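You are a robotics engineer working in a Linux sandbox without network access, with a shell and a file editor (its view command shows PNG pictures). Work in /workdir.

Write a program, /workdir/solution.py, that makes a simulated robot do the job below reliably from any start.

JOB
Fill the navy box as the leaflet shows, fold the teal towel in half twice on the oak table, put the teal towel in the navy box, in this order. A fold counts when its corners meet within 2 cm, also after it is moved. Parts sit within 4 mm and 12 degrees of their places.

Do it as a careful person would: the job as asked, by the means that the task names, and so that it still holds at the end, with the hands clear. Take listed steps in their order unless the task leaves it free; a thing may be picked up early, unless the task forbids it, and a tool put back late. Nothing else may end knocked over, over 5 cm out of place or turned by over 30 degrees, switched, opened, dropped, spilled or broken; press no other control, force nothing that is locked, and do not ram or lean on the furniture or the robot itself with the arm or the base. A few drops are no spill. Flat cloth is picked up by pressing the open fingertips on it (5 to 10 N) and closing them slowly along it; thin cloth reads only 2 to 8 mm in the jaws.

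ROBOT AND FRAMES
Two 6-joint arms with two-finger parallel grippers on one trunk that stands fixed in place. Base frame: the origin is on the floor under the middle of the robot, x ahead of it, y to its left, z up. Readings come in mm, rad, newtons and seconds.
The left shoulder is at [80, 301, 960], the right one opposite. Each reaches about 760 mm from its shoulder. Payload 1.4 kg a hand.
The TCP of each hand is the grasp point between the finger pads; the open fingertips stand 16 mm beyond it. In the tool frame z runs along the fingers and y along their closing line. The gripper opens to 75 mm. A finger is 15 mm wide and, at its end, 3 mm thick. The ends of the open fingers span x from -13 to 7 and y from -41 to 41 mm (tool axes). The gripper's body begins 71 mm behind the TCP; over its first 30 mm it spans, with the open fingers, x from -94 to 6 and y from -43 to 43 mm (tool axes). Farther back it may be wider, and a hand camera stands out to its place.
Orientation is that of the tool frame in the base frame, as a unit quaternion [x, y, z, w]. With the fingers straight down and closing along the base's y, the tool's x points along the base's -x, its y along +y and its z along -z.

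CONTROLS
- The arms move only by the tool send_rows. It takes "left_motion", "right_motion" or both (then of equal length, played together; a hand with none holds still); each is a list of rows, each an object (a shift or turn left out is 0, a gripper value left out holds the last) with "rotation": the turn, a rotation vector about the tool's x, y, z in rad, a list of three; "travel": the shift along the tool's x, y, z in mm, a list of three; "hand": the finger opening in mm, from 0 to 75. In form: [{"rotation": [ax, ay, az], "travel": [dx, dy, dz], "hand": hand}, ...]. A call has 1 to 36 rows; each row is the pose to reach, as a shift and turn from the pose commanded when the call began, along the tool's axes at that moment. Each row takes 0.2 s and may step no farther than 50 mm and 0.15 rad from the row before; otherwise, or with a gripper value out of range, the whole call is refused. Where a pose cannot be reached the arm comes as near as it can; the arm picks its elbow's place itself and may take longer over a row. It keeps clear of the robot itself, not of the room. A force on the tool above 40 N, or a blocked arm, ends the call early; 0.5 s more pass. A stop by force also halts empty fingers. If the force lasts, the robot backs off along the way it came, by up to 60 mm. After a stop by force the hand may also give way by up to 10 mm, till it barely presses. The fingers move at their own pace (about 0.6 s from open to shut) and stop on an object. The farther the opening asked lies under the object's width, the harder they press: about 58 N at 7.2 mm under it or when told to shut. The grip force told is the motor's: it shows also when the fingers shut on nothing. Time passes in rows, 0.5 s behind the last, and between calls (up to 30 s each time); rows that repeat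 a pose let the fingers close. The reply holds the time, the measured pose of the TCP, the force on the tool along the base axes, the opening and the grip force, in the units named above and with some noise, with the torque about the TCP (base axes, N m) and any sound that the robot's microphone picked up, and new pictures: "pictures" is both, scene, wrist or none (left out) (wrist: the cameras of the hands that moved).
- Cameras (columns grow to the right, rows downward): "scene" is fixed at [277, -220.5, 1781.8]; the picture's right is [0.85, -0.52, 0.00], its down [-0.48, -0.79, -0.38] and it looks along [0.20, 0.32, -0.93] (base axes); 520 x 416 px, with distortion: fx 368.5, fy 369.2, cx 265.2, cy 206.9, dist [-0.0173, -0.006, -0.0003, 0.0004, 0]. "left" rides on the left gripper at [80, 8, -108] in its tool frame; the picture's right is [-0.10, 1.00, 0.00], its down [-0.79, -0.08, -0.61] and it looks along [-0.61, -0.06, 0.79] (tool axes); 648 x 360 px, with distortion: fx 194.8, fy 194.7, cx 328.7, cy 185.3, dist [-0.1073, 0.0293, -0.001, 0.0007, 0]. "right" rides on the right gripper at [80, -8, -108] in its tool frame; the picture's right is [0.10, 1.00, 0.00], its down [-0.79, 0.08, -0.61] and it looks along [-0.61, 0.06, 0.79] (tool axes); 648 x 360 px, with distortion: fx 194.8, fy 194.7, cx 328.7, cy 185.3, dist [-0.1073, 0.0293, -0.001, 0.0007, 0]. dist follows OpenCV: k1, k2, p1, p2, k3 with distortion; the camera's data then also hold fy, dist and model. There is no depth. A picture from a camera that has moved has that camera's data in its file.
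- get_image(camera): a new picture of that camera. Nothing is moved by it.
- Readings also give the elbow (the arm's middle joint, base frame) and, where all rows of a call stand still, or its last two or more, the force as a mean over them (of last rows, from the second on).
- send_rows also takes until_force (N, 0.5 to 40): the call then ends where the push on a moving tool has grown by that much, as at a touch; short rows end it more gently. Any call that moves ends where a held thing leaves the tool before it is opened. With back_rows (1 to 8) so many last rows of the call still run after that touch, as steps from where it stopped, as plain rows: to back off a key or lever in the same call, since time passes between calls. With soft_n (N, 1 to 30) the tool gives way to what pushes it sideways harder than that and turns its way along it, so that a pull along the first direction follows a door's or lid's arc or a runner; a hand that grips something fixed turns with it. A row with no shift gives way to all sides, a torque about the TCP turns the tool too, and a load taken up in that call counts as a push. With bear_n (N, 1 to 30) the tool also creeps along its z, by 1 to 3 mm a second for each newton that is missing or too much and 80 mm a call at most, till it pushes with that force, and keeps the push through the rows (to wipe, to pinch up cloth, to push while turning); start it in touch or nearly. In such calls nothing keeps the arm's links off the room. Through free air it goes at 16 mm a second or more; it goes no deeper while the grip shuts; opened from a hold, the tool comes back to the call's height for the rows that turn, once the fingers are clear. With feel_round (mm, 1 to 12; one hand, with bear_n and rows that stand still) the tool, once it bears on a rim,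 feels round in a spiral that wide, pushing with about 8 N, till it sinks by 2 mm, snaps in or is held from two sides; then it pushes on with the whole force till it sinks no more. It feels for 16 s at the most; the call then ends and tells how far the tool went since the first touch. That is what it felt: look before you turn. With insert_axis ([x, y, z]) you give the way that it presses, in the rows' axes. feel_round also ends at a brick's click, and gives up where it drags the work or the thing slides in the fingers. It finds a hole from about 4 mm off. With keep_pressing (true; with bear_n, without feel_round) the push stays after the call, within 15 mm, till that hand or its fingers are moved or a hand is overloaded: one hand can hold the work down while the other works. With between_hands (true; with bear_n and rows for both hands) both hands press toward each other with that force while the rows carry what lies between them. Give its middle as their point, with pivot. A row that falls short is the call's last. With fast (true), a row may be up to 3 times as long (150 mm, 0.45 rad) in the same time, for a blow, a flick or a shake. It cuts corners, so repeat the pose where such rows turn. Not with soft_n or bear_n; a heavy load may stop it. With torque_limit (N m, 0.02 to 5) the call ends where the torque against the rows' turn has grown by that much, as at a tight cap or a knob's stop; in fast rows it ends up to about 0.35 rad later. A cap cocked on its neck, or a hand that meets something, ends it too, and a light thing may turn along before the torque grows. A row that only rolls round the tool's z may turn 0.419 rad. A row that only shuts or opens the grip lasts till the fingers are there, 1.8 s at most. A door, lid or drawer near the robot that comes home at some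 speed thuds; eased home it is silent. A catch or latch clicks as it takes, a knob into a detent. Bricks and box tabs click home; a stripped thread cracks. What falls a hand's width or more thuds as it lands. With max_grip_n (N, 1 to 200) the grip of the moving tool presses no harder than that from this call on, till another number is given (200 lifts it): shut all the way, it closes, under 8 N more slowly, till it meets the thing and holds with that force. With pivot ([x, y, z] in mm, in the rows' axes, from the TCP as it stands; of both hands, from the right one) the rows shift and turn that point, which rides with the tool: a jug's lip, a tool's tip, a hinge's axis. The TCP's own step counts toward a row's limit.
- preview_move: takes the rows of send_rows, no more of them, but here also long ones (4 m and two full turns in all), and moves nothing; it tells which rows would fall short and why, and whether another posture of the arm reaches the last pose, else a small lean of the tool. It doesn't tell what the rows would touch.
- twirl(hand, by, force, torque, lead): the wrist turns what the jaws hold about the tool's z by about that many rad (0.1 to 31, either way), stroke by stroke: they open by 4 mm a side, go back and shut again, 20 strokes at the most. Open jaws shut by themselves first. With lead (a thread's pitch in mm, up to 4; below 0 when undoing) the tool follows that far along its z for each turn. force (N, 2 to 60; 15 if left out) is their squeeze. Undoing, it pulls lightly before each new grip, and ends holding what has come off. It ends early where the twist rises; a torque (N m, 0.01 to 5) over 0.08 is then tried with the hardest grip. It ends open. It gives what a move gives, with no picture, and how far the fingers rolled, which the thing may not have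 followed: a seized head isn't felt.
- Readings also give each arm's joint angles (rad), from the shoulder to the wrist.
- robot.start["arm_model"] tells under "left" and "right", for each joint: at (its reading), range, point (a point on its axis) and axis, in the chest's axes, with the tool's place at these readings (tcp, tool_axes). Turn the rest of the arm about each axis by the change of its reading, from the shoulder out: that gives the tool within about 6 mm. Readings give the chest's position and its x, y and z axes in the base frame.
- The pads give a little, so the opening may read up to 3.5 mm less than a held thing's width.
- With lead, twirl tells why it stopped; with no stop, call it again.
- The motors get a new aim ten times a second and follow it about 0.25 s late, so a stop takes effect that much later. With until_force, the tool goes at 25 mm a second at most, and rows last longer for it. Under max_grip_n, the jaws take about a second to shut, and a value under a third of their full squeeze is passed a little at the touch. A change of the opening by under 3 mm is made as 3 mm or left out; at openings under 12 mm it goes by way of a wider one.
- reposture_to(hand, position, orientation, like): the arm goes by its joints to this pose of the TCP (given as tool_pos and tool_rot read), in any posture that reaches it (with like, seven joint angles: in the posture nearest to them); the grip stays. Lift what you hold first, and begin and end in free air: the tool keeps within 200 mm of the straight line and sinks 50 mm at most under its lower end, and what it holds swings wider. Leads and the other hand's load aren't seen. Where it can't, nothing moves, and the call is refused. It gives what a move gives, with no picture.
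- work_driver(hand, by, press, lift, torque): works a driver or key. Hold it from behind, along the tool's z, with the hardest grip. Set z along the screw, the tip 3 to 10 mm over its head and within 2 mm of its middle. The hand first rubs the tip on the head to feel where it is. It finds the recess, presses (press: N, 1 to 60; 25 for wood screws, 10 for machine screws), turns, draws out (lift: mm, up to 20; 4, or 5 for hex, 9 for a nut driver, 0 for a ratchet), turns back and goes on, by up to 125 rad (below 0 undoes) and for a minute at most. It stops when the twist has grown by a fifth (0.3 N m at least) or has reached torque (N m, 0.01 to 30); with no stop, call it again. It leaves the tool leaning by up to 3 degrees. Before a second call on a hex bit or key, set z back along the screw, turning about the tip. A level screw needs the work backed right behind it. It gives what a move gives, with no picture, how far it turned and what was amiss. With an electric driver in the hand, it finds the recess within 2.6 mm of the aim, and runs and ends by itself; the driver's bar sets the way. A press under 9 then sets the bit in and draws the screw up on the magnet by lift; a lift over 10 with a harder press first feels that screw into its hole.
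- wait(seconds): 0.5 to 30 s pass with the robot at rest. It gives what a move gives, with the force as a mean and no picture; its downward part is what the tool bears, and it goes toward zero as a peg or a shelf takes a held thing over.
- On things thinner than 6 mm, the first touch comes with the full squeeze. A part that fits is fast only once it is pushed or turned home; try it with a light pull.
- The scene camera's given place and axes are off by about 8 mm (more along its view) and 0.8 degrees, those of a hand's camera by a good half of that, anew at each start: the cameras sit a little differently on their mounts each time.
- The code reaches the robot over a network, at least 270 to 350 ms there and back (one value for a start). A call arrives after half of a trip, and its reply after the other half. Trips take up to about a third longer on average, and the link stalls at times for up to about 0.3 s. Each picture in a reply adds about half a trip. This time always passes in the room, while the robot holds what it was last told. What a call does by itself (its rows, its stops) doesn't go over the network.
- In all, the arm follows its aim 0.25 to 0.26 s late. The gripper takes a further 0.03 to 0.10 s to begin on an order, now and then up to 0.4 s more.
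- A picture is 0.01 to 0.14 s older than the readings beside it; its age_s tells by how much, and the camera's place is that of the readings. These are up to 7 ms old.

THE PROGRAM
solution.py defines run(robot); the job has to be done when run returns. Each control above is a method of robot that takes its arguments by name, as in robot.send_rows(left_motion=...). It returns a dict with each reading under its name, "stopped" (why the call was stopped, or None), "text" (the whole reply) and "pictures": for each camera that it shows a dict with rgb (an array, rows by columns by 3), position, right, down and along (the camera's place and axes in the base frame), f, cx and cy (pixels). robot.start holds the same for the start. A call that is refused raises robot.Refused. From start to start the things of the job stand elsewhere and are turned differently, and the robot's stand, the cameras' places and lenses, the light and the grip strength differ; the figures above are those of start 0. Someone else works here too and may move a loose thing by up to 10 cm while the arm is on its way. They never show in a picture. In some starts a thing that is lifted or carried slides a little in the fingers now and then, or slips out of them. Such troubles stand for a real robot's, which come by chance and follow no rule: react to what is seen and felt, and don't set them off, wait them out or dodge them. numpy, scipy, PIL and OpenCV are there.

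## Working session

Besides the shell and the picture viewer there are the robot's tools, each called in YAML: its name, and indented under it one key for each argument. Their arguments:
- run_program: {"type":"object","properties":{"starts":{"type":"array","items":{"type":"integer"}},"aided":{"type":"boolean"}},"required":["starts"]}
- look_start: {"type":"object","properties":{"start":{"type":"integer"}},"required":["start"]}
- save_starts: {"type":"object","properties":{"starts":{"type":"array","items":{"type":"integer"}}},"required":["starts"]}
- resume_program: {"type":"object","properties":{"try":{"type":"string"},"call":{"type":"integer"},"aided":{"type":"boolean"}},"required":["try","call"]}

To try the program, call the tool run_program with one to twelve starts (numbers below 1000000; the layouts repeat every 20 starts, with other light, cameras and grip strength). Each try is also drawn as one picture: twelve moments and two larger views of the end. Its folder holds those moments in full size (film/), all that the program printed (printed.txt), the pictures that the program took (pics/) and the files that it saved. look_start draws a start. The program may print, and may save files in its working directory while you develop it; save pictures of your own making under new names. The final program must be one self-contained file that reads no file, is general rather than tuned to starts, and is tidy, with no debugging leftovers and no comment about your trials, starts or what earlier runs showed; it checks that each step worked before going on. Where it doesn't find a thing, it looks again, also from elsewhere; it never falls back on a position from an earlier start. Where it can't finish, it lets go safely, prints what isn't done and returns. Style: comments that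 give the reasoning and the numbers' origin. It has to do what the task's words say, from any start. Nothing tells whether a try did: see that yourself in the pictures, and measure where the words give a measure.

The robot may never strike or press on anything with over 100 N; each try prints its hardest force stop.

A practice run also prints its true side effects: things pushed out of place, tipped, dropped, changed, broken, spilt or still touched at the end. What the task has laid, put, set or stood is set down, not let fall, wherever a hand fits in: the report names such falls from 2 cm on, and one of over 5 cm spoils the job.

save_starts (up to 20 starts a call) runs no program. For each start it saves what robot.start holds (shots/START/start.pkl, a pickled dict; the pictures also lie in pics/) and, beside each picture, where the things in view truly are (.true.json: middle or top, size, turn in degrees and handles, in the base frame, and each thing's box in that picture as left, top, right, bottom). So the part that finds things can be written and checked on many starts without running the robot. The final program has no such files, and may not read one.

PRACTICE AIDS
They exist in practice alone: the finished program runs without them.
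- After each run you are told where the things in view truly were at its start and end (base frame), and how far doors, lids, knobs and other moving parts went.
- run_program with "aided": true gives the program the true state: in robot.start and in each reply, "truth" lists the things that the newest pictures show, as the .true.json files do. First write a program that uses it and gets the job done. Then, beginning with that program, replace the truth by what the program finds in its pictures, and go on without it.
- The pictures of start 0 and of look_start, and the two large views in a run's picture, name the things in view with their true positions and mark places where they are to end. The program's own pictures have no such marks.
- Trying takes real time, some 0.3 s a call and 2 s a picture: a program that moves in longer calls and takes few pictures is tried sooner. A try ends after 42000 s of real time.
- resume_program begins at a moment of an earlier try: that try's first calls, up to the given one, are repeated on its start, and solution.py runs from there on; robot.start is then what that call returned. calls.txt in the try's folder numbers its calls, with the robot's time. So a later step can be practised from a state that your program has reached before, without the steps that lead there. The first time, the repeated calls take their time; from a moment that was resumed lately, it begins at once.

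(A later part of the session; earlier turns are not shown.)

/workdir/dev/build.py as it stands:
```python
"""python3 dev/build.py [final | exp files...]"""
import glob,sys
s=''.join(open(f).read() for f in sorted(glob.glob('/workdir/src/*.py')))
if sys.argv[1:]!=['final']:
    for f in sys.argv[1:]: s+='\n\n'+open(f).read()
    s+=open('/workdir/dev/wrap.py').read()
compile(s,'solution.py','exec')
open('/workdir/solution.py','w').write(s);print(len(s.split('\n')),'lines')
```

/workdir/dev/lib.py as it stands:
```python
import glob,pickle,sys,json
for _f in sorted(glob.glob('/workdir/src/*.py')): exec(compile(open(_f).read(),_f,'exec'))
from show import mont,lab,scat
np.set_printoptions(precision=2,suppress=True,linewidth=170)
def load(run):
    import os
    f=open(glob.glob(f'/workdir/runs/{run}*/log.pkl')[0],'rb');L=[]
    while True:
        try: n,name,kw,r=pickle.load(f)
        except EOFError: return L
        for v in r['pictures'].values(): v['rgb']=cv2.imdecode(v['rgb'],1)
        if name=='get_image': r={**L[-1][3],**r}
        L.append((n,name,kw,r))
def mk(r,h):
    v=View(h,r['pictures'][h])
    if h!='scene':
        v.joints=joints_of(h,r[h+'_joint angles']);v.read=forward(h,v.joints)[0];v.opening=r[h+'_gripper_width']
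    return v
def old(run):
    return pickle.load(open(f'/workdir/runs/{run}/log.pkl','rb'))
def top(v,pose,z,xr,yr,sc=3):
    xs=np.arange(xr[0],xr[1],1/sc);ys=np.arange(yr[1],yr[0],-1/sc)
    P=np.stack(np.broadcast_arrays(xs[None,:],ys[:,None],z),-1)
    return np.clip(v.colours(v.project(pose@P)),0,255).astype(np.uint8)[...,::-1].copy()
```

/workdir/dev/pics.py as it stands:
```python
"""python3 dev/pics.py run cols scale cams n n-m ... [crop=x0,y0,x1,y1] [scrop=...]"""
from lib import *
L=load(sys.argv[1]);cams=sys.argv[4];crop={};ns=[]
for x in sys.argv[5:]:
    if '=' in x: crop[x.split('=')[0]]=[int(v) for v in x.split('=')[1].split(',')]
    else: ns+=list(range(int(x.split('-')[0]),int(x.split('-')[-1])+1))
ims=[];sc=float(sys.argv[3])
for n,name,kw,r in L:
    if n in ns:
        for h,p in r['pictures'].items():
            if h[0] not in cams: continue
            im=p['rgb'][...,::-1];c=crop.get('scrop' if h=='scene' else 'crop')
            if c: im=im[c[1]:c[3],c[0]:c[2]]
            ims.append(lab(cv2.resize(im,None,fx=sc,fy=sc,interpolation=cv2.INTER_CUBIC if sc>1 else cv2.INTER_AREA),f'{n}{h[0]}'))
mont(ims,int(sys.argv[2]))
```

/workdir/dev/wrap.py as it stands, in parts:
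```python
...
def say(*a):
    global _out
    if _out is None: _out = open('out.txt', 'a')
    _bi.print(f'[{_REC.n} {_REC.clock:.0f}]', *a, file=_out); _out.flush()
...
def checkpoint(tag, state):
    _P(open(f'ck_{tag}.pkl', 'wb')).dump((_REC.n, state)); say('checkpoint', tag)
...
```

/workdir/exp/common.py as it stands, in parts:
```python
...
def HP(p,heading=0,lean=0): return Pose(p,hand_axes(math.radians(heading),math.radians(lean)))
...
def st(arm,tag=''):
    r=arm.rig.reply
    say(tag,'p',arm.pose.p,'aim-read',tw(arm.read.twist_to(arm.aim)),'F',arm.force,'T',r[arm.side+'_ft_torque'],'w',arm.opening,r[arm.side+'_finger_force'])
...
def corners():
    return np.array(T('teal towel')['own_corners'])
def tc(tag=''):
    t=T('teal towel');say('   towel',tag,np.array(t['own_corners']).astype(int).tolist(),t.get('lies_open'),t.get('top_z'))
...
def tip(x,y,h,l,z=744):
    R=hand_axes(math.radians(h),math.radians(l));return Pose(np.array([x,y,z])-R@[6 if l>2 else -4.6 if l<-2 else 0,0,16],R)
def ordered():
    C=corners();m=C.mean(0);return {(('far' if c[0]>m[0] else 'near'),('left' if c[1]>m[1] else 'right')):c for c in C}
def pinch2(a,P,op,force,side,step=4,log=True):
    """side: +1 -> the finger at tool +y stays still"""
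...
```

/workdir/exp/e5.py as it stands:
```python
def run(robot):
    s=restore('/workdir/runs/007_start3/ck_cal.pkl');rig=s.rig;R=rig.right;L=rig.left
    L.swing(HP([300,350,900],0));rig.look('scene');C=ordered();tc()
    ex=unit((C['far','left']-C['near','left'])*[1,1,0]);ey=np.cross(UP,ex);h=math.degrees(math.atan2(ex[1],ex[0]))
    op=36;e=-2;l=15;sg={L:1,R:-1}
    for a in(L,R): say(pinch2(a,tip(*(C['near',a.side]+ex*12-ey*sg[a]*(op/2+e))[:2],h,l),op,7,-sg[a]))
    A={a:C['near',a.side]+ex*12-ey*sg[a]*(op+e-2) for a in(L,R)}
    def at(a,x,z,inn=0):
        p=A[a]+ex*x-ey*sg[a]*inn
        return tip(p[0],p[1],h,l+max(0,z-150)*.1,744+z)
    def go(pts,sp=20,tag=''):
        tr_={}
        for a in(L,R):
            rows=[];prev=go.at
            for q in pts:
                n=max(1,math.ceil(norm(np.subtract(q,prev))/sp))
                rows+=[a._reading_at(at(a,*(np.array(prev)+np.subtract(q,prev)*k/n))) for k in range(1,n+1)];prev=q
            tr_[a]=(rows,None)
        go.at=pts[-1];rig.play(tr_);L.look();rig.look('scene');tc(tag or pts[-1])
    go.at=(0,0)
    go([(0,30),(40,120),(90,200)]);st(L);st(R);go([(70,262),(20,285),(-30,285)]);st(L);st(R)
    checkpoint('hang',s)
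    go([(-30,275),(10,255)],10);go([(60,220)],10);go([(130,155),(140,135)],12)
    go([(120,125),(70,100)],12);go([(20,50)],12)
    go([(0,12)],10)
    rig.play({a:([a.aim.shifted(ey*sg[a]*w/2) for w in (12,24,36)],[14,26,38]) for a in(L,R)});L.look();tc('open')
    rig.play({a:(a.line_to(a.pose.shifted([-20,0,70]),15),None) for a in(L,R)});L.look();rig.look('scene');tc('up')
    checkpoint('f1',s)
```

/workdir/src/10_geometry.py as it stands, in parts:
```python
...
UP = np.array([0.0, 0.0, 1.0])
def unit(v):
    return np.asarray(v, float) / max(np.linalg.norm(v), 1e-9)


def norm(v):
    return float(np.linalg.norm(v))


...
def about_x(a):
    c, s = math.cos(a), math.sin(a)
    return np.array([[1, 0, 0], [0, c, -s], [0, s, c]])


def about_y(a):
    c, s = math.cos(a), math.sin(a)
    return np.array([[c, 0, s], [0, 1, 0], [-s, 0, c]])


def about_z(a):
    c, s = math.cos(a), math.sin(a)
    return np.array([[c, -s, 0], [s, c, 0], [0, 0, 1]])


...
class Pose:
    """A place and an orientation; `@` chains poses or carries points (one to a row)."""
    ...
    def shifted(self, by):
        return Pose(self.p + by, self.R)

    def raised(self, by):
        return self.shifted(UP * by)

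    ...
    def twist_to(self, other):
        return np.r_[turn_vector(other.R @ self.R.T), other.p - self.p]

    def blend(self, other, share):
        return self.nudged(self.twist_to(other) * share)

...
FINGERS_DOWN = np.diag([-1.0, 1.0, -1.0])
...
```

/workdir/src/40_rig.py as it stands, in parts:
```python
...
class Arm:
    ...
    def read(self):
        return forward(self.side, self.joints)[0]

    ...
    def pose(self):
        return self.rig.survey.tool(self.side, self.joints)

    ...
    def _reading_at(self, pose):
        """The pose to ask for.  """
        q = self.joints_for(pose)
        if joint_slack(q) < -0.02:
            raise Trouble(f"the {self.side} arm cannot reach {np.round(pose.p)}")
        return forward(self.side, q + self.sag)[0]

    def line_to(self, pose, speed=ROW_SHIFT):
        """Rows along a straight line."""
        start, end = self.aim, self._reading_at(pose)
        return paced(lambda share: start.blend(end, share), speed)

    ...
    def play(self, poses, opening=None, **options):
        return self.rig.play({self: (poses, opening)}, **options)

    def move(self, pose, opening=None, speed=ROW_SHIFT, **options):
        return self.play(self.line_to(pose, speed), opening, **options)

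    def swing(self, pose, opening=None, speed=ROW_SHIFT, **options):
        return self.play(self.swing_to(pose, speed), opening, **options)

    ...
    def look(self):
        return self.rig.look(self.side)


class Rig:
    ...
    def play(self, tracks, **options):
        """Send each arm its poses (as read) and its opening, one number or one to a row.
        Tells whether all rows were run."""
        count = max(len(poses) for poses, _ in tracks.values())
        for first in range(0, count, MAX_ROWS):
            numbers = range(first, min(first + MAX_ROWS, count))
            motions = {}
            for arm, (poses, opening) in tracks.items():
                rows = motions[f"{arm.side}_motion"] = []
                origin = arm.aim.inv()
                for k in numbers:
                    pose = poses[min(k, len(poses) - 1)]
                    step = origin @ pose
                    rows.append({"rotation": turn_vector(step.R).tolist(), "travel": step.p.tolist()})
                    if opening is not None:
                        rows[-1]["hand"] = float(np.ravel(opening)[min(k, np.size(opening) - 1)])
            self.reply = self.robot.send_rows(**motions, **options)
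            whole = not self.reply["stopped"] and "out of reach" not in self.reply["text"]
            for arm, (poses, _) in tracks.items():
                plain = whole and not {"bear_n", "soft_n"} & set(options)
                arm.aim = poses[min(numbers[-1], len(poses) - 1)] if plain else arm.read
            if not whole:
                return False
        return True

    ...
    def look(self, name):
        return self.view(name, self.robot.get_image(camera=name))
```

resume_program:
  try: "007_start3"
  call: 29
  aided: true

```text
start 3: the program ran to its end; ended at 112 s after 41 calls; force stops 0; side effects: none; picture: runs/013_start3/film.png
truly, at the start (base frame, mm): white gift ball middle [634.0, 341.0, 761.0], turned -126.0 degrees; yellow gift ball middle [635.0, 433.0, 761.0], turned 81.0 degrees; pink gift ball middle [538.0, 486.0, 761.0], turned 173.0 degrees; orange golf tee middle [349.0, 337.0, 781.0], turned -92.0 degrees; orange golf tee middle [384.0, 337.0, 781.0], turned -92.0 degrees; orange golf tee middle [420.0, 335.0, 781.0], turned -92.0 degrees; orange golf tee middle [456.0, 334.0, 781.0], turned -92.0 degrees; silver pitch repairer middle [504.0, 331.0, 782.0], turned -92.0 degrees; red ball marker middle [554.0, 329.0, 766.0], turned -92.0 degrees; teal towel middle [476.0, 81.0, 743.0], its own corners [[322.0, 271.0, 743.0], [342.0, -109.0, 743.0], [620.0, -105.0, 743.0], [601.0, 275.0, 745.0]], 100% lying open; oak table top [640.0, 50.0, 740.0], turned -90.0 degrees; navy box top [561.0, -285.0, 746.0], turned -90.0 degrees; wooden stock block middle [457.0, 370.0, 751.0], turned -92.0 degrees; navy box middle [500.0, -285.0, 757.0], turned -90.0 degrees
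truly, at the end (base frame, mm): white gift ball middle [634.0, 341.0, 761.0], turned -126.0 degrees; yellow gift ball middle [635.0, 433.0, 761.0], turned 81.0 degrees; pink gift ball middle [538.0, 486.0, 761.0], turned 173.0 degrees; orange golf tee middle [349.0, 337.0, 781.0], turned -92.0 degrees; orange golf tee middle [384.0, 337.0, 781.0], turned -92.0 degrees; orange golf tee middle [420.0, 335.0, 781.0], turned -92.0 degrees; orange golf tee middle [456.0, 334.0, 781.0], turned -92.0 degrees; silver pitch repairer middle [504.0, 331.0, 782.0], turned -92.0 degrees; red ball marker middle [554.0, 329.0, 766.0], turned -92.0 degrees; teal towel middle [412.0, 91.0, 746.0], its own corners [[327.0, 275.0, 744.0], [334.0, -88.0, 743.0], [354.0, -95.0, 743.0], [369.0, 285.0, 743.0]], 53% lying open; oak table top [640.0, 50.0, 740.0], turned -90.0 degrees; navy box top [561.0, -285.0, 746.0], turned -90.0 degrees; wooden stock block middle [457.0, 370.0, 751.0], turned -92.0 degrees; navy box middle [500.0, -285.0, 757.0], turned -90.0 degrees
```

```bash
cd /workdir && cat runs/013*/out.txt | cut -c1-180; python3 dev/pics.py 013 5 0.8 ls 38-80 crop=170,0,490,240 scrop=100,120,420,360
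```

```text
[31 56]    towel  [[322, 271, 743], [342, -109, 743], [620, -105, 743], [601, 275, 745]] 1.0 746.0
[35 69] F 6.5 z 0.5 stops 0 w 5.1 F 5.5
[39 78]   ! stopped in row 8 (right hand): the held thing left the tool; the commanded pose is now the measured one []
[41 80] F 6.9 z 2.3 stops 1 w 2.3 F 5.0
[44 83]    towel (90, 200) [[407, 243, 950], [423, -74, 939], [578, -87, 743], [533, 291, 746]] 0.56 961.0
[44 83]  p [421.96 241.31 967.3 ] aim-read [ 0.    0.77  0.25  2.62 -0.83 -6.28] F [-1.7  1.3 -1.1] T [-0.01, 0.0, 0.01] w 5.5 7.1
[44 83]  p [441.61 -72.93 959.43] aim-read [-0.45 -0.35 -0.08  2.1  -2.68  1.64] F [-2.8 -1.7 -1.5] T [-0.01, -0.04, 0.03] w 2.3 54.4
[47 87]    towel (-30, 285) [[290, 243, 1034], [305, -79, 1021], [307, -91, 778], [332, 282, 809]] 0.25 1049.0
[47 87]  p [ 302.69  240.3  1053.01] aim-read [-0.18  1.13  0.17 -0.6  -1.58 -7.13] F [ 0.7 -0.1 -0.2] T [0.01, 0.01, -0.01] w 5.5 7.3
[47 87]  p [ 321.02  -75.82 1043.86] aim-read [-0.35 -0.31 -0.4   0.1  -1.49  1.99] F [0.5 0.6 0.7] T [-0.01, 0.0, 0.08] w 2.3 54.8
[47 87] checkpoint hang
[50 90]    towel (10, 255) [[325, 244, 1002], [343, -78, 992], [346, -95, 748], [348, 282, 775]] 0.24 1016.0
[53 93]    towel (60, 220) [[376, 244, 969], [393, -78, 958], [354, -95, 743], [369, 285, 747]] 0.3 981.0
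[56 97]    towel (140, 135) [[460, 246, 889], [473, -77, 876], [354, -95, 743], [369, 285, 743]] 0.57 898.0
[59 100]    towel (70, 100) [[393, 249, 850], [407, -80, 836], [354, -95, 743], [369, 285, 743]] 0.5 859.0
[62 103]    towel (20, 50) [[344, 247, 800], [359, -79, 787], [354, -95, 743], [369, 285, 743]] 0.49 809.0
[65 106]    towel (0, 12) [[327, 248, 765], [342, -78, 754], [352, -94, 743], [369, 285, 743]] 0.51 774.0
[67 108]    towel open [[327, 275, 744], [335, -89, 743], [354, -96, 743], [369, 285, 743]] 0.53 761.0
[70 111]    towel up [[327, 275, 744], [334, -88, 743], [354, -95, 743], [369, 285, 743]] 0.53 761.0
[70 111] checkpoint f1
[70 111] real 179
```

View /workdir/view/a.png

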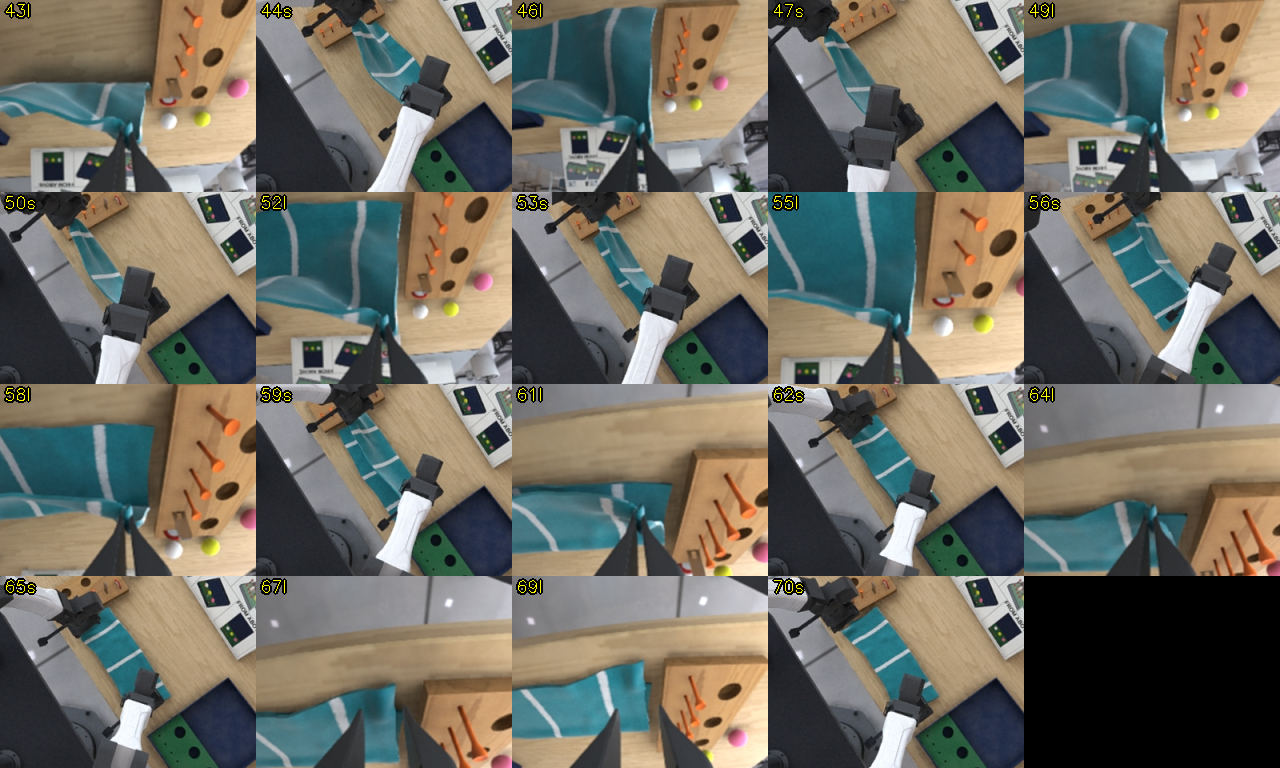

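```bash
cd /workdir
python3 - <<'E'
s=open('src/40_rig.py').read()
s=s.replace('''            if not whole:
                return False''','''            if self.reply["stopped"]:
                # A stop holds both arms where they are, also one that had no rows.
                for arm in self.arms.values():
                    arm.aim = arm.read
            if not whole:
                return False''')
open('src/40_rig.py','w').write(s)
E
cat >> exp/common.py <<'E'
def poly(a,pts,fn,sp=15):
    rows=[]
    for p,q in zip(pts,pts[1:]):
        p,q=np.array(p,float),np.array(q,float);n=max(1,math.ceil(norm(q-p)/sp))
        rows+=[a._reading_at(fn(*(p+(q-p)*k/n))) for k in range(1,n+1)]
    return rows
E
cat > exp/e7.py <<'E'
def run(robot):
    s=restore('/workdir/runs/013_start3/ck_hang.pkl');rig=s.rig;R=rig.right;L=rig.left
    L.aim=L.aim.shifted([0,0,8])
    l=15;h=3;sg={L:1,R:-1};p0={a:a.aim for a in(L,R)}
    A={L:np.array([335.7,239.7]),R:np.array([352.3,-76.4])}
    f={a:(lambda x,z,a=a:tip(A[a][0]+x,A[a][1],h,l+max(0,z-150)*.1,744+z)) for a in(L,R)}
    rig.play({a:(poly(a,[(-30,285),(-30,262),(0,242),(50,205),(120,140),(135,125),(115,115),(70,90)],f[a],12),0) for a in(L,R)});L.look();tc()
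    C=corners();low=C[C[:,2]<760];B={a:low[np.argmax(low[:,1]*sg[a])] for a in(L,R)}
    g={a:(lambda u,z,a=a:tip(*((1-u)*(A[a]+[70,0])+u*(B[a][:2]+[18,-sg[a]*32])),h,l,744+z)) for a in(L,R)}
    rig.play({a:(poly(a,[(0,90),(.7,50),(1,12)],g[a],8),0) for a in(L,R)});L.look();tc()
    rig.play({a:([a.aim.shifted(np.array([0,1,0])*sg[a]*w/2) for w in (12,24,36)],[14,26,38]) for a in(L,R)})
    rig.play({a:(a.line_to(a.pose.shifted([-20,0,90]),15),None) for a in(L,R)})
    R.swing(HP([330,-330,900],60,20));rig.look('scene');tc('up')
    checkpoint('f1',s)
E
cat > exp/e8.py <<'E'
def fold2(s,xin=55,bite=30,op=40,force=7):
    rig=s.rig;R=rig.right;L=rig.left
    rig.look('scene');C=corners();cl=C[C[:,1]>C[:,1].mean()].mean(0);cr=C[C[:,1]<C[:,1].mean()].mean(0)
    ey=unit((cl-cr)*[1,1,0]);ex=np.cross(ey,UP);h=math.degrees(math.atan2(ex[1],ex[0]));W=norm(cl-cr)
    l=15
    p=cl+ex*xin-ey*(bite-op/2)
    say(pinch2(L,tip(*p[:2],h,l),op,force,-1));L.look()
    f=lambda y,z:tip(*(cl+ex*xin-ey*y)[:2],h,l+y/W*10,744+z)
    pts=[(bite,0),(bite+5,30),(70,90),(130,140),(190,155),(250,135),(300,90),(W-bite,45),(W-bite+5,20)]
    for a,b in((0,1),(1,3),(3,5),(5,7),(7,8)):
        L.play(poly(L,pts[a:b+1],f,12),0);L.look();R.look();tc(pts[b]);st(L)
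    checkpoint('f2held',s)
    L.play([L.aim.shifted(-ey*w/2) for w in(12,24,36)],[14,26,38]);L.look();R.look();tc('open')
    L.move(L.pose.shifted(-ey*20+UP*50),speed=8);L.look();R.look();tc('out')
    L.swing(HP([330,200,900],0));rig.look('scene');tc()
    checkpoint('f2',s)
_run7=run
def run(robot):
    global restore
    keep=[];r0=restore
    def restore(p): keep.append(r0(p));return keep[0]
    _run7(robot);restore=r0;fold2(keep[0])
E
python3 dev/build.py exp/common.py exp/e7.py exp/e8.py; python3 - <<'E'
s=open('/workdir/exp/e7.py').read().replace('def run(robot):\n    s=restore(\'/workdir/runs/013_start3/ck_hang.pkl\');','def fin1(s):\n    ')
open('/workdir/exp/e7.py','w').write(s)
s=open('/workdir/exp/e8.py').read();s=s[:s.index('_run7=run')]
open('/workdir/exp/e8.py','w').write(s)
open('/workdir/exp/r.py','w').write("def run(robot):\n    s=restore('/workdir/runs/013_start3/ck_hang.pkl');fin1(s);fold2(s)\n")
E
python3 dev/build.py exp/common.py exp/e7.py exp/e8.py exp/r.py
```

```text
962 lines
960 lines
```

resume_program:
  try: "013_start3"
  call: 47
  aided: true

```text
start 3: the program ran to its end; ended at 141 s after 37 calls; force stops 0; side effects: none; picture: runs/014_start3/film.png
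truly, at the start (base frame, mm): white gift ball middle [634.0, 341.0, 761.0], turned -126.0 degrees; yellow gift ball middle [635.0, 433.0, 761.0], turned 81.0 degrees; pink gift ball middle [538.0, 486.0, 761.0], turned 173.0 degrees; orange golf tee middle [349.0, 337.0, 781.0], turned -92.0 degrees; orange golf tee middle [384.0, 337.0, 781.0], turned -92.0 degrees; orange golf tee middle [420.0, 335.0, 781.0], turned -92.0 degrees; orange golf tee middle [456.0, 334.0, 781.0], turned -92.0 degrees; silver pitch repairer middle [504.0, 331.0, 782.0], turned -92.0 degrees; red ball marker middle [554.0, 329.0, 766.0], turned -92.0 degrees; teal towel middle [476.0, 81.0, 743.0], its own corners [[322.0, 271.0, 743.0], [342.0, -109.0, 743.0], [620.0, -105.0, 743.0], [601.0, 275.0, 745.0]], 100% lying open; oak table top [640.0, 50.0, 740.0], turned -90.0 degrees; navy box top [561.0, -285.0, 746.0], turned -90.0 degrees; wooden stock block middle [457.0, 370.0, 751.0], turned -92.0 degrees; navy box middle [500.0, -285.0, 757.0], turned -90.0 degrees
truly, at the end (base frame, mm): white gift ball middle [634.0, 341.0, 761.0], turned -126.0 degrees; yellow gift ball middle [635.0, 433.0, 761.0], turned 81.0 degrees; pink gift ball middle [538.0, 486.0, 761.0], turned 173.0 degrees; orange golf tee middle [420.0, 335.0, 781.0], turned -92.0 degrees; orange golf tee middle [456.0, 334.0, 781.0], turned -92.0 degrees; silver pitch repairer middle [504.0, 331.0, 782.0], turned -92.0 degrees; red ball marker middle [554.0, 329.0, 766.0], turned -92.0 degrees; teal towel middle [392.0, 21.0, 752.0], its own corners [[335.0, -81.0, 763.0], [325.0, -75.0, 748.0], [328.0, -95.0, 743.0], [281.0, 76.0, 743.0]], 34% lying open; oak table top [640.0, 50.0, 740.0], turned -90.0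 degrees; navy box top [561.0, -285.0, 746.0], turned -90.0 degrees; navy box middle [500.0, -285.0, 757.0], turned -90.0 degrees; wooden stock block middle [457.0, 370.0, 751.0], turned -92.0 degrees
```

```bash
cd /workdir && cat runs/014*/out.txt | cut -c1-180; python3 dev/pics.py 014 5 0.8 lrs 56-100 crop=170,0,490,240 scrop=100,120,420,360
```

```text
[49 95]    towel  [[395, 247, 834], [407, -81, 825], [328, -100, 743], [342, 280, 743]] 0.6 842.0
[51 98]    towel  [[354, 254, 758], [336, -70, 754], [326, -99, 743], [342, 280, 743]] 0.55 767.0
[55 105]    towel up [[354, 280, 754], [323, -80, 749], [326, -100, 743], [342, 281, 743]] 0.55 761.0
[55 105] checkpoint f1
[60 114] F 7.9 z 2.5 stops 0 w 6.2 F 8.9
[64 116]    towel (35, 30) [[366, 281, 770], [324, -74, 749], [326, -94, 743], [348, 283, 743]] 0.54 779.0
[64 116]  p [403.83 249.19 786.89] aim-read [-0.96  0.57 -0.37 -1.8  -7.23  4.11] F [ 0.5  0.2 -1.1] T [0.05, 0.0, 0.02] w 2.7 54.7
[67 120]    towel (130, 140) [[339, 160, 885], [324, -74, 749], [326, -94, 743], [345, 280, 758]] 0.46 886.0
[67 120]  p [394.97 153.34 897.09] aim-read [-0.36  0.33 -0.2   0.25 -6.12  3.95] F [-1.2  1.2 -1. ] T [0.01, -0.01, 0.03] w 2.7 55.3
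[70 124]    towel (250, 135) [[338, 54, 866], [324, -74, 749], [326, -94, 743], [293, 81, 743]] 0.37 880.0
[70 124]  p [386.91  32.46 895.22] aim-read [-0.46  0.78  0.04 -0.24 -4.9   0.81] F [ 0.  -0.6 -0.9] T [0.04, 0.03, 0.0] w 2.7 54.7
[73 129]    towel (341.25294611625645, 45) [[330, -62, 778], [324, -74, 749], [326, -94, 743], [281, 78, 743]] 0.34 788.0
[73 129]  p [383.03 -57.08 804.38] aim-read [-0.41  0.67 -0.29 -2.87 -6.39  1.64] F [1.  0.6 0.6] T [0.06, 0.05, 0.01] w 2.7 54.6
[76 131]    towel (346.25294611625645, 20) [[337, -76, 772], [325, -75, 749], [327, -95, 743], [281, 76, 743]] 0.34 785.0
[76 131]  p [384.16 -63.51 783.84] aim-read [-0.14  0.83 -0.08 -4.37 -4.93 -2.83] F [-1.2  1.2  1.8] T [0.01, 0.03, 0.04] w 2.7 55.0
[76 131] checkpoint f2held
[79 134]    towel open [[335, -81, 763], [325, -75, 748], [328, -95, 743], [281, 76, 743]] 0.34 783.0
[82 137]    towel out [[335, -81, 763], [325, -75, 748], [328, -95, 743], [281, 76, 743]] 0.34 783.0
[84 140]    towel  [[335, -81, 763], [325, -75, 748], [328, -95, 743], [281, 76, 743]] 0.34 783.0
[84 140] checkpoint f2
[84 140] real 133
```

View /workdir/view/a.png

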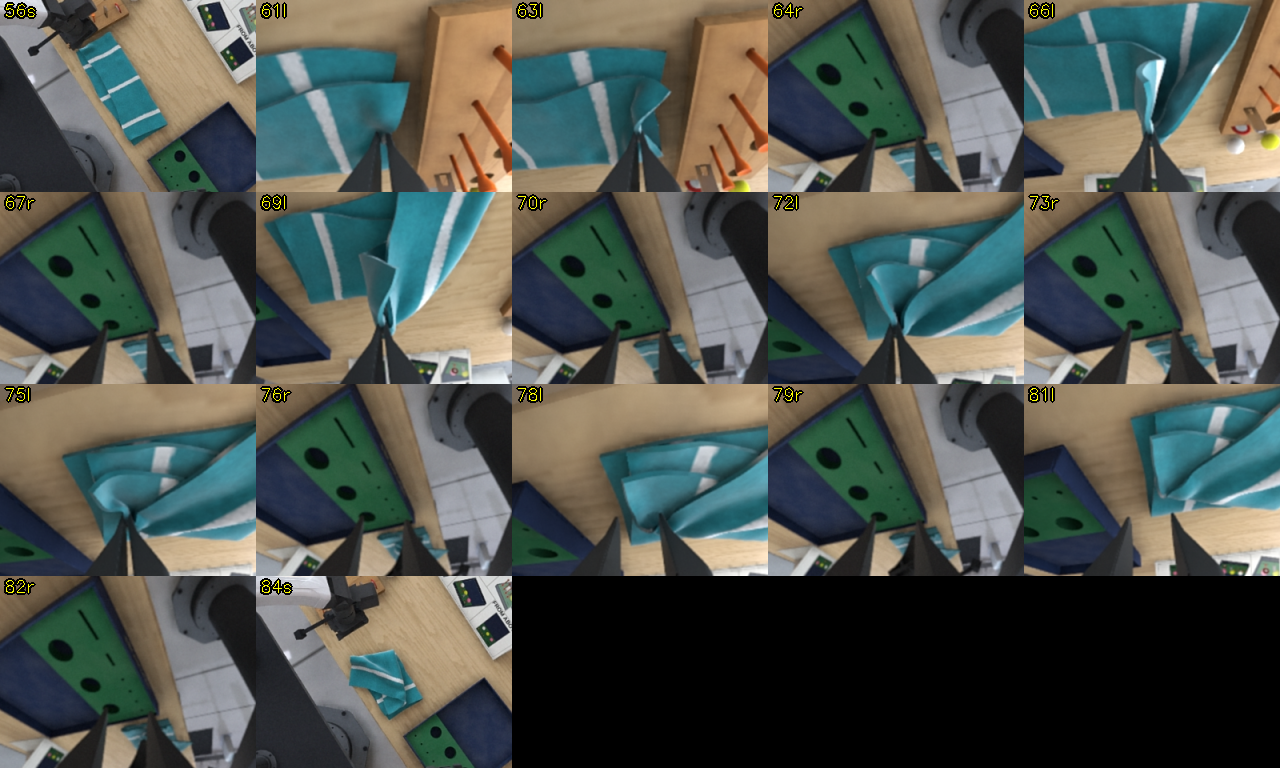

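```bash
cd /workdir && cat >> exp/common.py <<'E'
def fpose(I,h,l,t,side,w):
    """pose with the finger at tool y=side*w/2 on point I; other finger lower by tilt t"""
    R=about_z(math.radians(h))@about_x(side*t)@about_y(-math.radians(l))@FINGERS_DOWN
    return Pose(I-R@[6 if l>2 else 0,side*w/2,16],R)
def pinch3(a,I,h,l,side,op,force,d,tmax,step=4):
    tl=lambda w:math.asin(min(d/max(w,1),math.sin(math.radians(tmax))))
    P=fpose(I,h,l,tl(op),side,op)
    a.swing(P.raised(25),op);a.move(P.raised(-3),speed=10)
    for k in range(2):
        f=a.force[2]
        if f>force-1.2: break
        a.play([a.aim.raised(-(force-f)/.7)])
    f0=a.force[2];Q=a.pose;zi=(Q@[6,side*op/2,16])[2];zo=(Q@[6,-side*op/2,16])[2];stops=0
    dz=a.aim.p[2]-a._reading_at(P).p[2]
    for k in range(3):
        w=a.opening;ws=list(np.arange(w-step,3,-step))+[0,0]
        rows=[];wl=[];last=a.aim
        for x in ws:
            q=a._reading_at(fpose(I,h,l,tl(max(x,6)),side,max(x,6)).raised(dz));n=math.ceil(norm(last.twist_to(q)[:3])/.12+1e-6)
            rows+=[last.blend(q,(j+1)/n) for j in range(n)];wl+=[x]*n;last=q
        if a.play(rows,wl): break
        stops+=1
    return f'F {f0:.1f} zi {zi:.1f} zo {zo:.1f} stops {stops} w {a.opening} F {a.force[2]:.1f}'
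def ends():
    C=corners();o=np.argsort(-C[:,1]);return C[o[:2]],C[o[2:]]
E
cat > exp/r.py <<'E'
def run(robot):
    s=restore('/workdir/runs/014_start3/ck_f1.pkl');rig=s.rig;R=rig.right;L=rig.left
    L.swing(HP([380,240,830],0));L.look()
    for xin,op,bite,force,d,tmax in [(50,44,32,7,7,9),(50,44,32,7,7,25),(50,44,32,7,11,25),(50,56,44,7,10,20),(50,56,44,10,7,15),(25,44,32,7,9,20),(80,50,38,7,10,20)]:
        el,er=ends();cl=el.mean(0);ey=unit((cl-er.mean(0))*[1,1,0]);ex=np.cross(ey,UP);h=math.degrees(math.atan2(ex[1],ex[0]))
        I=(el[np.argmax(el[:,1])]+ex*xin-ey*bite)*[1,1,0]+[0,0,741+d]
        txt=pinch3(L,I,h,12,-1,op,force,d,tmax);Q=L.pose;L.look()
        L.move(Q.raised(45),speed=10);L.look();w=L.opening;up=ends()[0]
        L.move(Q.raised(4),speed=10);L.play([L.aim.shifted(ey*x/2) for x in(12,24,36)],[14,26,38]);L.move(L.pose.raised(60));L.look()
        say(xin,op,bite,force,d,tmax,'|',txt,'| up w',w,up[:,2],'after',ends()[0].tolist())
E
python3 dev/build.py exp/common.py exp/r.py
```

```text
959 lines
```

resume_program:
  try: "014_start3"
  call: 55
  aided: true

```text
start 3: the program ran to its end; ended at 228 s after 78 calls; force stops 0; side effects: none; picture: runs/015_start3/film.png
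truly, at the start (base frame, mm): white gift ball middle [634.0, 341.0, 761.0], turned -126.0 degrees; yellow gift ball middle [635.0, 433.0, 761.0], turned 81.0 degrees; pink gift ball middle [538.0, 486.0, 761.0], turned 173.0 degrees; orange golf tee middle [349.0, 337.0, 781.0], turned -92.0 degrees; orange golf tee middle [384.0, 337.0, 781.0], turned -92.0 degrees; orange golf tee middle [420.0, 335.0, 781.0], turned -92.0 degrees; orange golf tee middle [456.0, 334.0, 781.0], turned -92.0 degrees; silver pitch repairer middle [504.0, 331.0, 782.0], turned -92.0 degrees; red ball marker middle [554.0, 329.0, 766.0], turned -92.0 degrees; teal towel middle [476.0, 81.0, 743.0], its own corners [[322.0, 271.0, 743.0], [342.0, -109.0, 743.0], [620.0, -105.0, 743.0], [601.0, 275.0, 745.0]], 100% lying open; oak table top [640.0, 50.0, 740.0], turned -90.0 degrees; navy box top [561.0, -285.0, 746.0], turned -90.0 degrees; wooden stock block middle [457.0, 370.0, 751.0], turned -92.0 degrees; navy box middle [500.0, -285.0, 757.0], turned -90.0 degrees
truly, at the end (base frame, mm): white gift ball middle [634.0, 341.0, 761.0], turned -126.0 degrees; yellow gift ball middle [635.0, 433.0, 761.0], turned 81.0 degrees; pink gift ball middle [547.0, 577.0, 761.0], turned 177.0 degrees; orange golf tee middle [358.0, 379.0, 781.0], turned -92.0 degrees; orange golf tee middle [393.0, 377.0, 781.0], turned -93.0 degrees; orange golf tee middle [431.0, 376.0, 781.0], turned -78.0 degrees; orange golf tee middle [466.0, 374.0, 781.0], turned -78.0 degrees; silver pitch repairer middle [514.0, 372.0, 783.0], turned -92.0 degrees; red ball marker middle [562.0, 368.0, 766.0], turned -94.0 degrees; teal towel middle [426.0, 124.0, 746.0], its own corners [[446.0, 333.0,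 743.0], [325.0, -27.0, 749.0], [325.0, -62.0, 743.0], [377.0, 315.0, 743.0]], 59% lying open; oak table top [640.0, 50.0, 740.0], turned -90.0 degrees; navy box top [561.0, -285.0, 746.0], turned -90.0 degrees; wooden stock block middle [465.0, 410.0, 751.0], turned -93.0 degrees; navy box middle [500.0, -285.0, 757.0], turned -90.0 degrees; leaflet middle [855.0, 67.0, 873.0], turned -96.0 degrees
```

```bash
cd /workdir && grep -v '  !' runs/015*/out.txt | cut -c1-200; python3 dev/pics.py 015 6 1 l 58-200 crop=230,50,430,220
```

```text
[69 125] 50 44 32 7 7 9 | F 8.1 zi 748.6 zo 741.4 stops 0 w 4.3 F 7.7 | up w 4.3 [761. 801.] after [[372.0, 298.0, 743.0], [352.0, 291.0, 743.0]]
[79 145] 50 44 32 7 7 25 | F 13.9 zi 769.0 zo 762.4 stops 0 w 2.3 F 7.6 | up w 2.3 [758. 743.] after [[386.0, 304.0, 743.0], [349.0, 291.0, 743.0]]
[89 160] 50 44 32 7 11 25 | F 6.6 zi 763.9 zo 752.9 stops 0 w 2.3 F 1.1 | up w 2.3 [750. 743.] after [[388.0, 310.0, 746.0], [348.0, 293.0, 743.0]]
[101 178] 50 56 44 7 10 20 | F 5.7 zi 752.1 zo 741.7 stops 0 w 3.1 F 6.1 | up w 3.1 [783. 755.] after [[410.0, 322.0, 745.0], [366.0, 305.0, 743.0]]
[111 194] 50 56 44 10 7 15 | F 10.4 zi 769.0 zo 762.4 stops 0 w 2.3 F 2.0 | up w 2.3 [768. 743.] after [[422.0, 321.0, 744.0], [364.0, 305.0, 743.0]]
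[121 209] 25 44 32 7 9 20 | F 9.7 zi 771.4 zo 762.6 stops 0 w 2.3 F 2.2 | up w 2.3 [772. 743.] after [[434.0, 325.0, 743.0], [364.0, 305.0, 743.0]]
[133 227] 80 50 38 7 10 20 | F 5.8 zi 751.4 zo 741.6 stops 0 w 2.7 F 6.1 | up w 2.7 [771. 743.] after [[446.0, 333.0, 743.0], [377.0, 315.0, 743.0]]
[133 227] real 413
```

View /workdir/view/a.png

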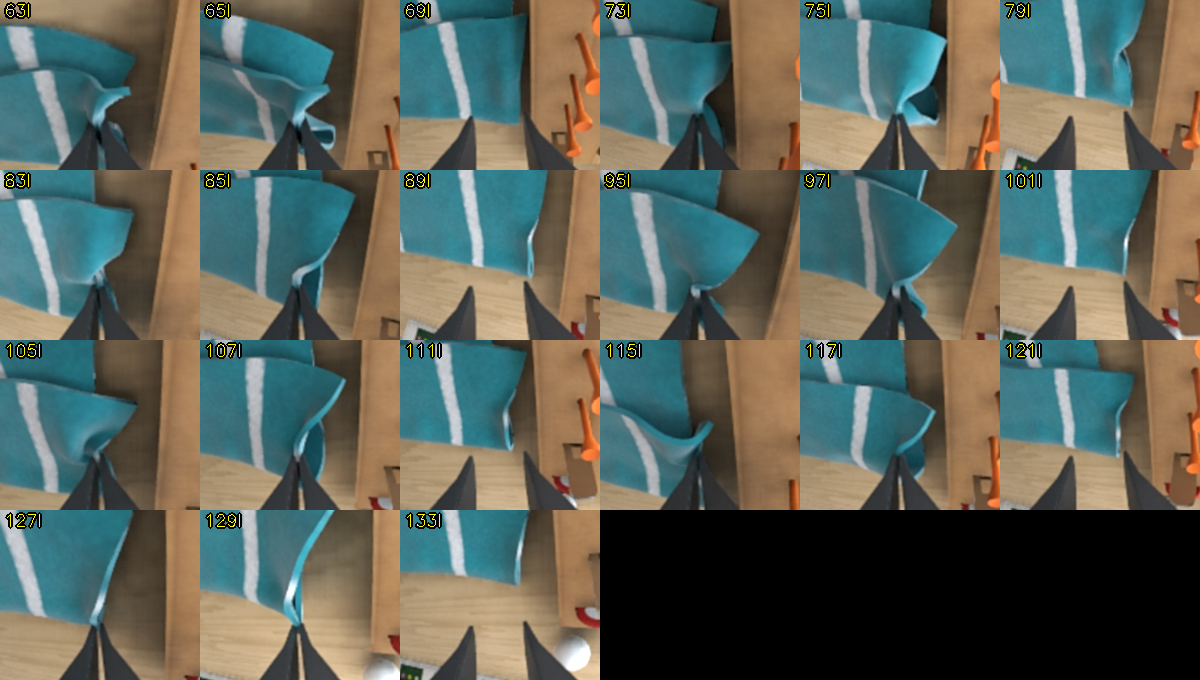

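```bash
cd /workdir
cat > exp/e7.py <<'E'
def fold1(s,op=40,bite=36,xin=12,l=15,ymid=None,xn=None,zrel=9,stretch=4):
    rig=s.rig;R=rig.right;L=rig.left;sg={L:1,R:-1}
    L.swing(HP([300,350,900],0));rig.look('scene');C=ordered();tc()
    ex=unit((C['far','left']-C['near','left'])*[1,1,0]);ey=np.cross(UP,ex);h=math.degrees(math.atan2(ex[1],ex[0]))
    I={a:(C['near',a.side]+ex*xin-ey*sg[a]*bite)*[1,1,0]+[0,0,744] for a in(L,R)}
    for a in(L,R): say(pinch3(a,I[a],h,l,-sg[a],op,7,1,4))
    m0=(I[L]+I[R])/2;half=norm(I[L]-I[R])/2+stretch-2
    m1=np.array([xn or m0[0],ymid or m0[1],744]);
    def f(a):
        def g(x,z,u):
            u=u/200;hh=h*(1-u);E=about_z(math.radians(hh))
            return fpose(m0+(m1-m0)*u+E@[x,sg[a]*half,z],hh,l+max(0,z-150)*.1,0,-sg[a],4)
        return g
    rig.play({a:(poly(a,[(0,0,0),(0,30,0),(40,120,0),(90,200,0),(70,262,0),(20,285,100),(-20,285,200)],f(a),28),0) for a in(L,R)});tc();st(L);st(R)
    rig.play({a:(poly(a,[(-20,285,200),(-20,262,200),(10,242,200),(55,205,200),(125,140,200),(140,125,200),(120,115,200),(80,90,200)],f(a),14),0) for a in(L,R)});L.look();R.look();tc()
    C=corners();low=C[C[:,2]<760];B={a:low[np.argmax(low[:,1]*sg[a])] for a in(L,R)}
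    ey=unit((B[L]-B[R])*[1,1,0]);ex=np.cross(ey,UP);h2=math.degrees(math.atan2(ex[1],ex[0]));mb=(B[L]+B[R])/2*[1,1,0]+[0,0,744]
    def f2(a):
        def g(u,z):
            u=u/70
            return fpose((m1+[80,sg[a]*half,0])*(1-u)+u*(mb+ex*(xin+4)+ey*sg[a]*half)+UP*z,h2*u,l,0,-sg[a],4)
        return g
    rig.play({a:(poly(a,[(0,90),(50,50),(70,zrel+6),(70,zrel)],f2(a),8),0) for a in(L,R)});L.look();R.look();tc();st(L);st(R)
    rig.play({a:([a.aim.shifted(ey*sg[a]*w/2) for w in (10,20,30,40)],[13,23,33,43]) for a in(L,R)});tc()
    rig.play({a:(a.line_to(a.pose.shifted([0,0,80]),15),None) for a in(L,R)});L.look();R.look()
    R.swing(HP([330,-330,900],0,0));rig.look('scene');tc('up')
    checkpoint('f1',s)
E
cat > exp/r.py <<'E'
def run(robot):
    s=restore('/workdir/runs/007_start3/ck_cal.pkl');fold1(s,ymid=58,xn=345)
    rig=s.rig;R=rig.right;L=rig.left
    L.swing(HP([380,220,830],0));L.look()
    for xin,op,bite,force,d,tmax in [(45,56,46,9,6,22),(45,44,34,9,6,22)]:
        el,er=ends();cl=el.mean(0);ey=unit((cl-er.mean(0))*[1,1,0]);ex=np.cross(ey,UP);h=math.degrees(math.atan2(ex[1],ex[0]))
        I=(el[np.argmax(el[:,1])]+ex*xin-ey*bite)*[1,1,0]+[0,0,741+d]
        txt=pinch3(L,I,h,12,-1,op,force,d,tmax);Q=L.pose;L.look()
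        L.move(Q.raised(90).shifted(-ey*25),speed=12);L.look();w=L.opening;up=ends()[0]
        L.move(Q.raised(4),speed=12);L.play([L.aim.shifted(ey*x/2) for x in(12,24,36)],[14,26,38]);L.move(L.pose.raised(60));L.look()
        say(xin,op,bite,force,d,tmax,'|',txt,'| up w',w,up[:,2],'after',ends()[0].tolist())
E
python3 dev/build.py exp/common.py exp/e7.py exp/r.py
```

```text
989 lines
```

resume_program:
  try: "007_start3"
  call: 29
  aided: true

```text
start 3: the program ran to its end; ended at 142 s after 48 calls; force stops 0; side effects: none; picture: runs/016_start3/film.png
truly, at the start (base frame, mm): white gift ball middle [634.0, 341.0, 761.0], turned -126.0 degrees; yellow gift ball middle [635.0, 433.0, 761.0], turned 81.0 degrees; pink gift ball middle [538.0, 486.0, 761.0], turned 173.0 degrees; orange golf tee middle [349.0, 337.0, 781.0], turned -92.0 degrees; orange golf tee middle [384.0, 337.0, 781.0], turned -92.0 degrees; orange golf tee middle [420.0, 335.0, 781.0], turned -92.0 degrees; orange golf tee middle [456.0, 334.0, 781.0], turned -92.0 degrees; silver pitch repairer middle [504.0, 331.0, 782.0], turned -92.0 degrees; red ball marker middle [554.0, 329.0, 766.0], turned -92.0 degrees; teal towel middle [476.0, 81.0, 743.0], its own corners [[322.0, 271.0, 743.0], [342.0, -109.0, 743.0], [620.0, -105.0, 743.0], [601.0, 275.0, 745.0]], 100% lying open; oak table top [640.0, 50.0, 740.0], turned -90.0 degrees; navy box top [561.0, -285.0, 746.0], turned -90.0 degrees; wooden stock block middle [457.0, 370.0, 751.0], turned -92.0 degrees; navy box middle [500.0, -285.0, 757.0], turned -90.0 degrees
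truly, at the end (base frame, mm): white gift ball middle [634.0, 341.0, 761.0], turned -126.0 degrees; yellow gift ball middle [635.0, 433.0, 761.0], turned 81.0 degrees; pink gift ball middle [538.0, 486.0, 761.0], turned 173.0 degrees; orange golf tee middle [349.0, 337.0, 781.0], turned -92.0 degrees; orange golf tee middle [384.0, 337.0, 781.0], turned -92.0 degrees; orange golf tee middle [420.0, 335.0, 781.0], turned -92.0 degrees; orange golf tee middle [456.0, 334.0, 781.0], turned -92.0 degrees; silver pitch repairer middle [504.0, 331.0, 782.0], turned -92.0 degrees; red ball marker middle [554.0, 329.0, 766.0], turned -92.0 degrees; teal towel middle [432.0, 78.0, 746.0], its own corners [[395.0, 267.0, 749.0], [345.0, -93.0, 749.0], [341.0, -102.0, 743.0], [394.0, 274.0, 743.0]], 54% lying open; oak table top [640.0, 50.0, 740.0], turned -90.0 degrees; navy box top [561.0, -285.0, 746.0], turned -90.0 degrees; wooden stock block middle [457.0, 370.0, 751.0], turned -92.0 degrees; navy box middle [500.0, -285.0, 757.0], turned -90.0 degrees; leaflet middle [855.0, 67.0, 873.0], turned -96.0 degrees
```

```bash
cd /workdir && cat runs/016*/out.txt | cut -c1-200; python3 dev/pics.py 016 5 1 lr 38-200 crop=200,20,456,220
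```

```text
[31 56]    towel  [[322, 271, 743], [342, -109, 743], [620, -105, 743], [601, 275, 745]] 1.0 746.0
[35 64] F 6.8 zi 744.0 zo 742.8 stops 0 w 3.9 F 7.8
[39 73] F 6.5 zi 746.4 zo 745.1 stops 0 w 3.1 F 4.0
[40 79]    towel  [[322, 271, 743], [342, -109, 743], [620, -105, 743], [601, 275, 745]] 1.0 746.0
[40 79]  p [ 324.3   215.14 1045.23] aim-read [ 0.45 -0.25 -0.16 -1.67  1.16  0.73] F [0.9 0.1 0.4] T [-0.05, 0.0, 0.07] w 3.9 46.3
[40 79]  p [ 324.51  -97.9  1044.89] aim-read [-0.31 -0.14 -0.38 -1.94 -2.38  0.98] F [2.1 2.1 1. ] T [0.01, 0.08, 0.09] w 3.1 55.2
[43 84]    towel  [[412, 218, 831], [411, -102, 832], [347, -125, 743], [375, 255, 743]] 0.55 843.0
[46 90]    towel  [[378, 226, 753], [356, -93, 755], [347, -124, 743], [375, 255, 743]] 0.53 766.0
[46 90]  p [391.8  220.53 772.27] aim-read [ 0.32  0.37 -0.77 -1.56  1.05 -2.27] F [-2.6  0.9  1.1] T [-0.01, -0.01, 0.1] w 3.9 46.9
[46 90]  p [370.31 -91.94 773.44] aim-read [-0.58  0.49 -0.73 -3.38 -2.14 -3.69] F [-0.2 -0.2  1.1] T [0.0, 0.0, 0.09] w 3.1 54.8
[47 92]    towel  [[378, 226, 753], [356, -93, 755], [347, -124, 743], [375, 255, 743]] 0.53 766.0
[52 98]    towel up [[372, 244, 749], [351, -117, 749], [346, -124, 743], [375, 256, 743]] 0.53 762.0
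[52 98] checkpoint f1
[65 123] 45 56 46 9 6 22 | F 9.4 zi 747.1 zo 741.3 stops 0 w 8.6 F 6.8 | up w 7.4 [841. 813.] after [[382.0, 267.0, 748.0], [388.0, 265.0, 743.0]]
[77 141] 45 44 34 9 6 22 | F 9.6 zi 747.9 zo 741.7 stops 0 w 4.7 F 8.7 | up w 4.3 [852. 841.] after [[394.0, 274.0, 743.0], [395.0, 267.0, 749.0]]
[77 141] real 271
```

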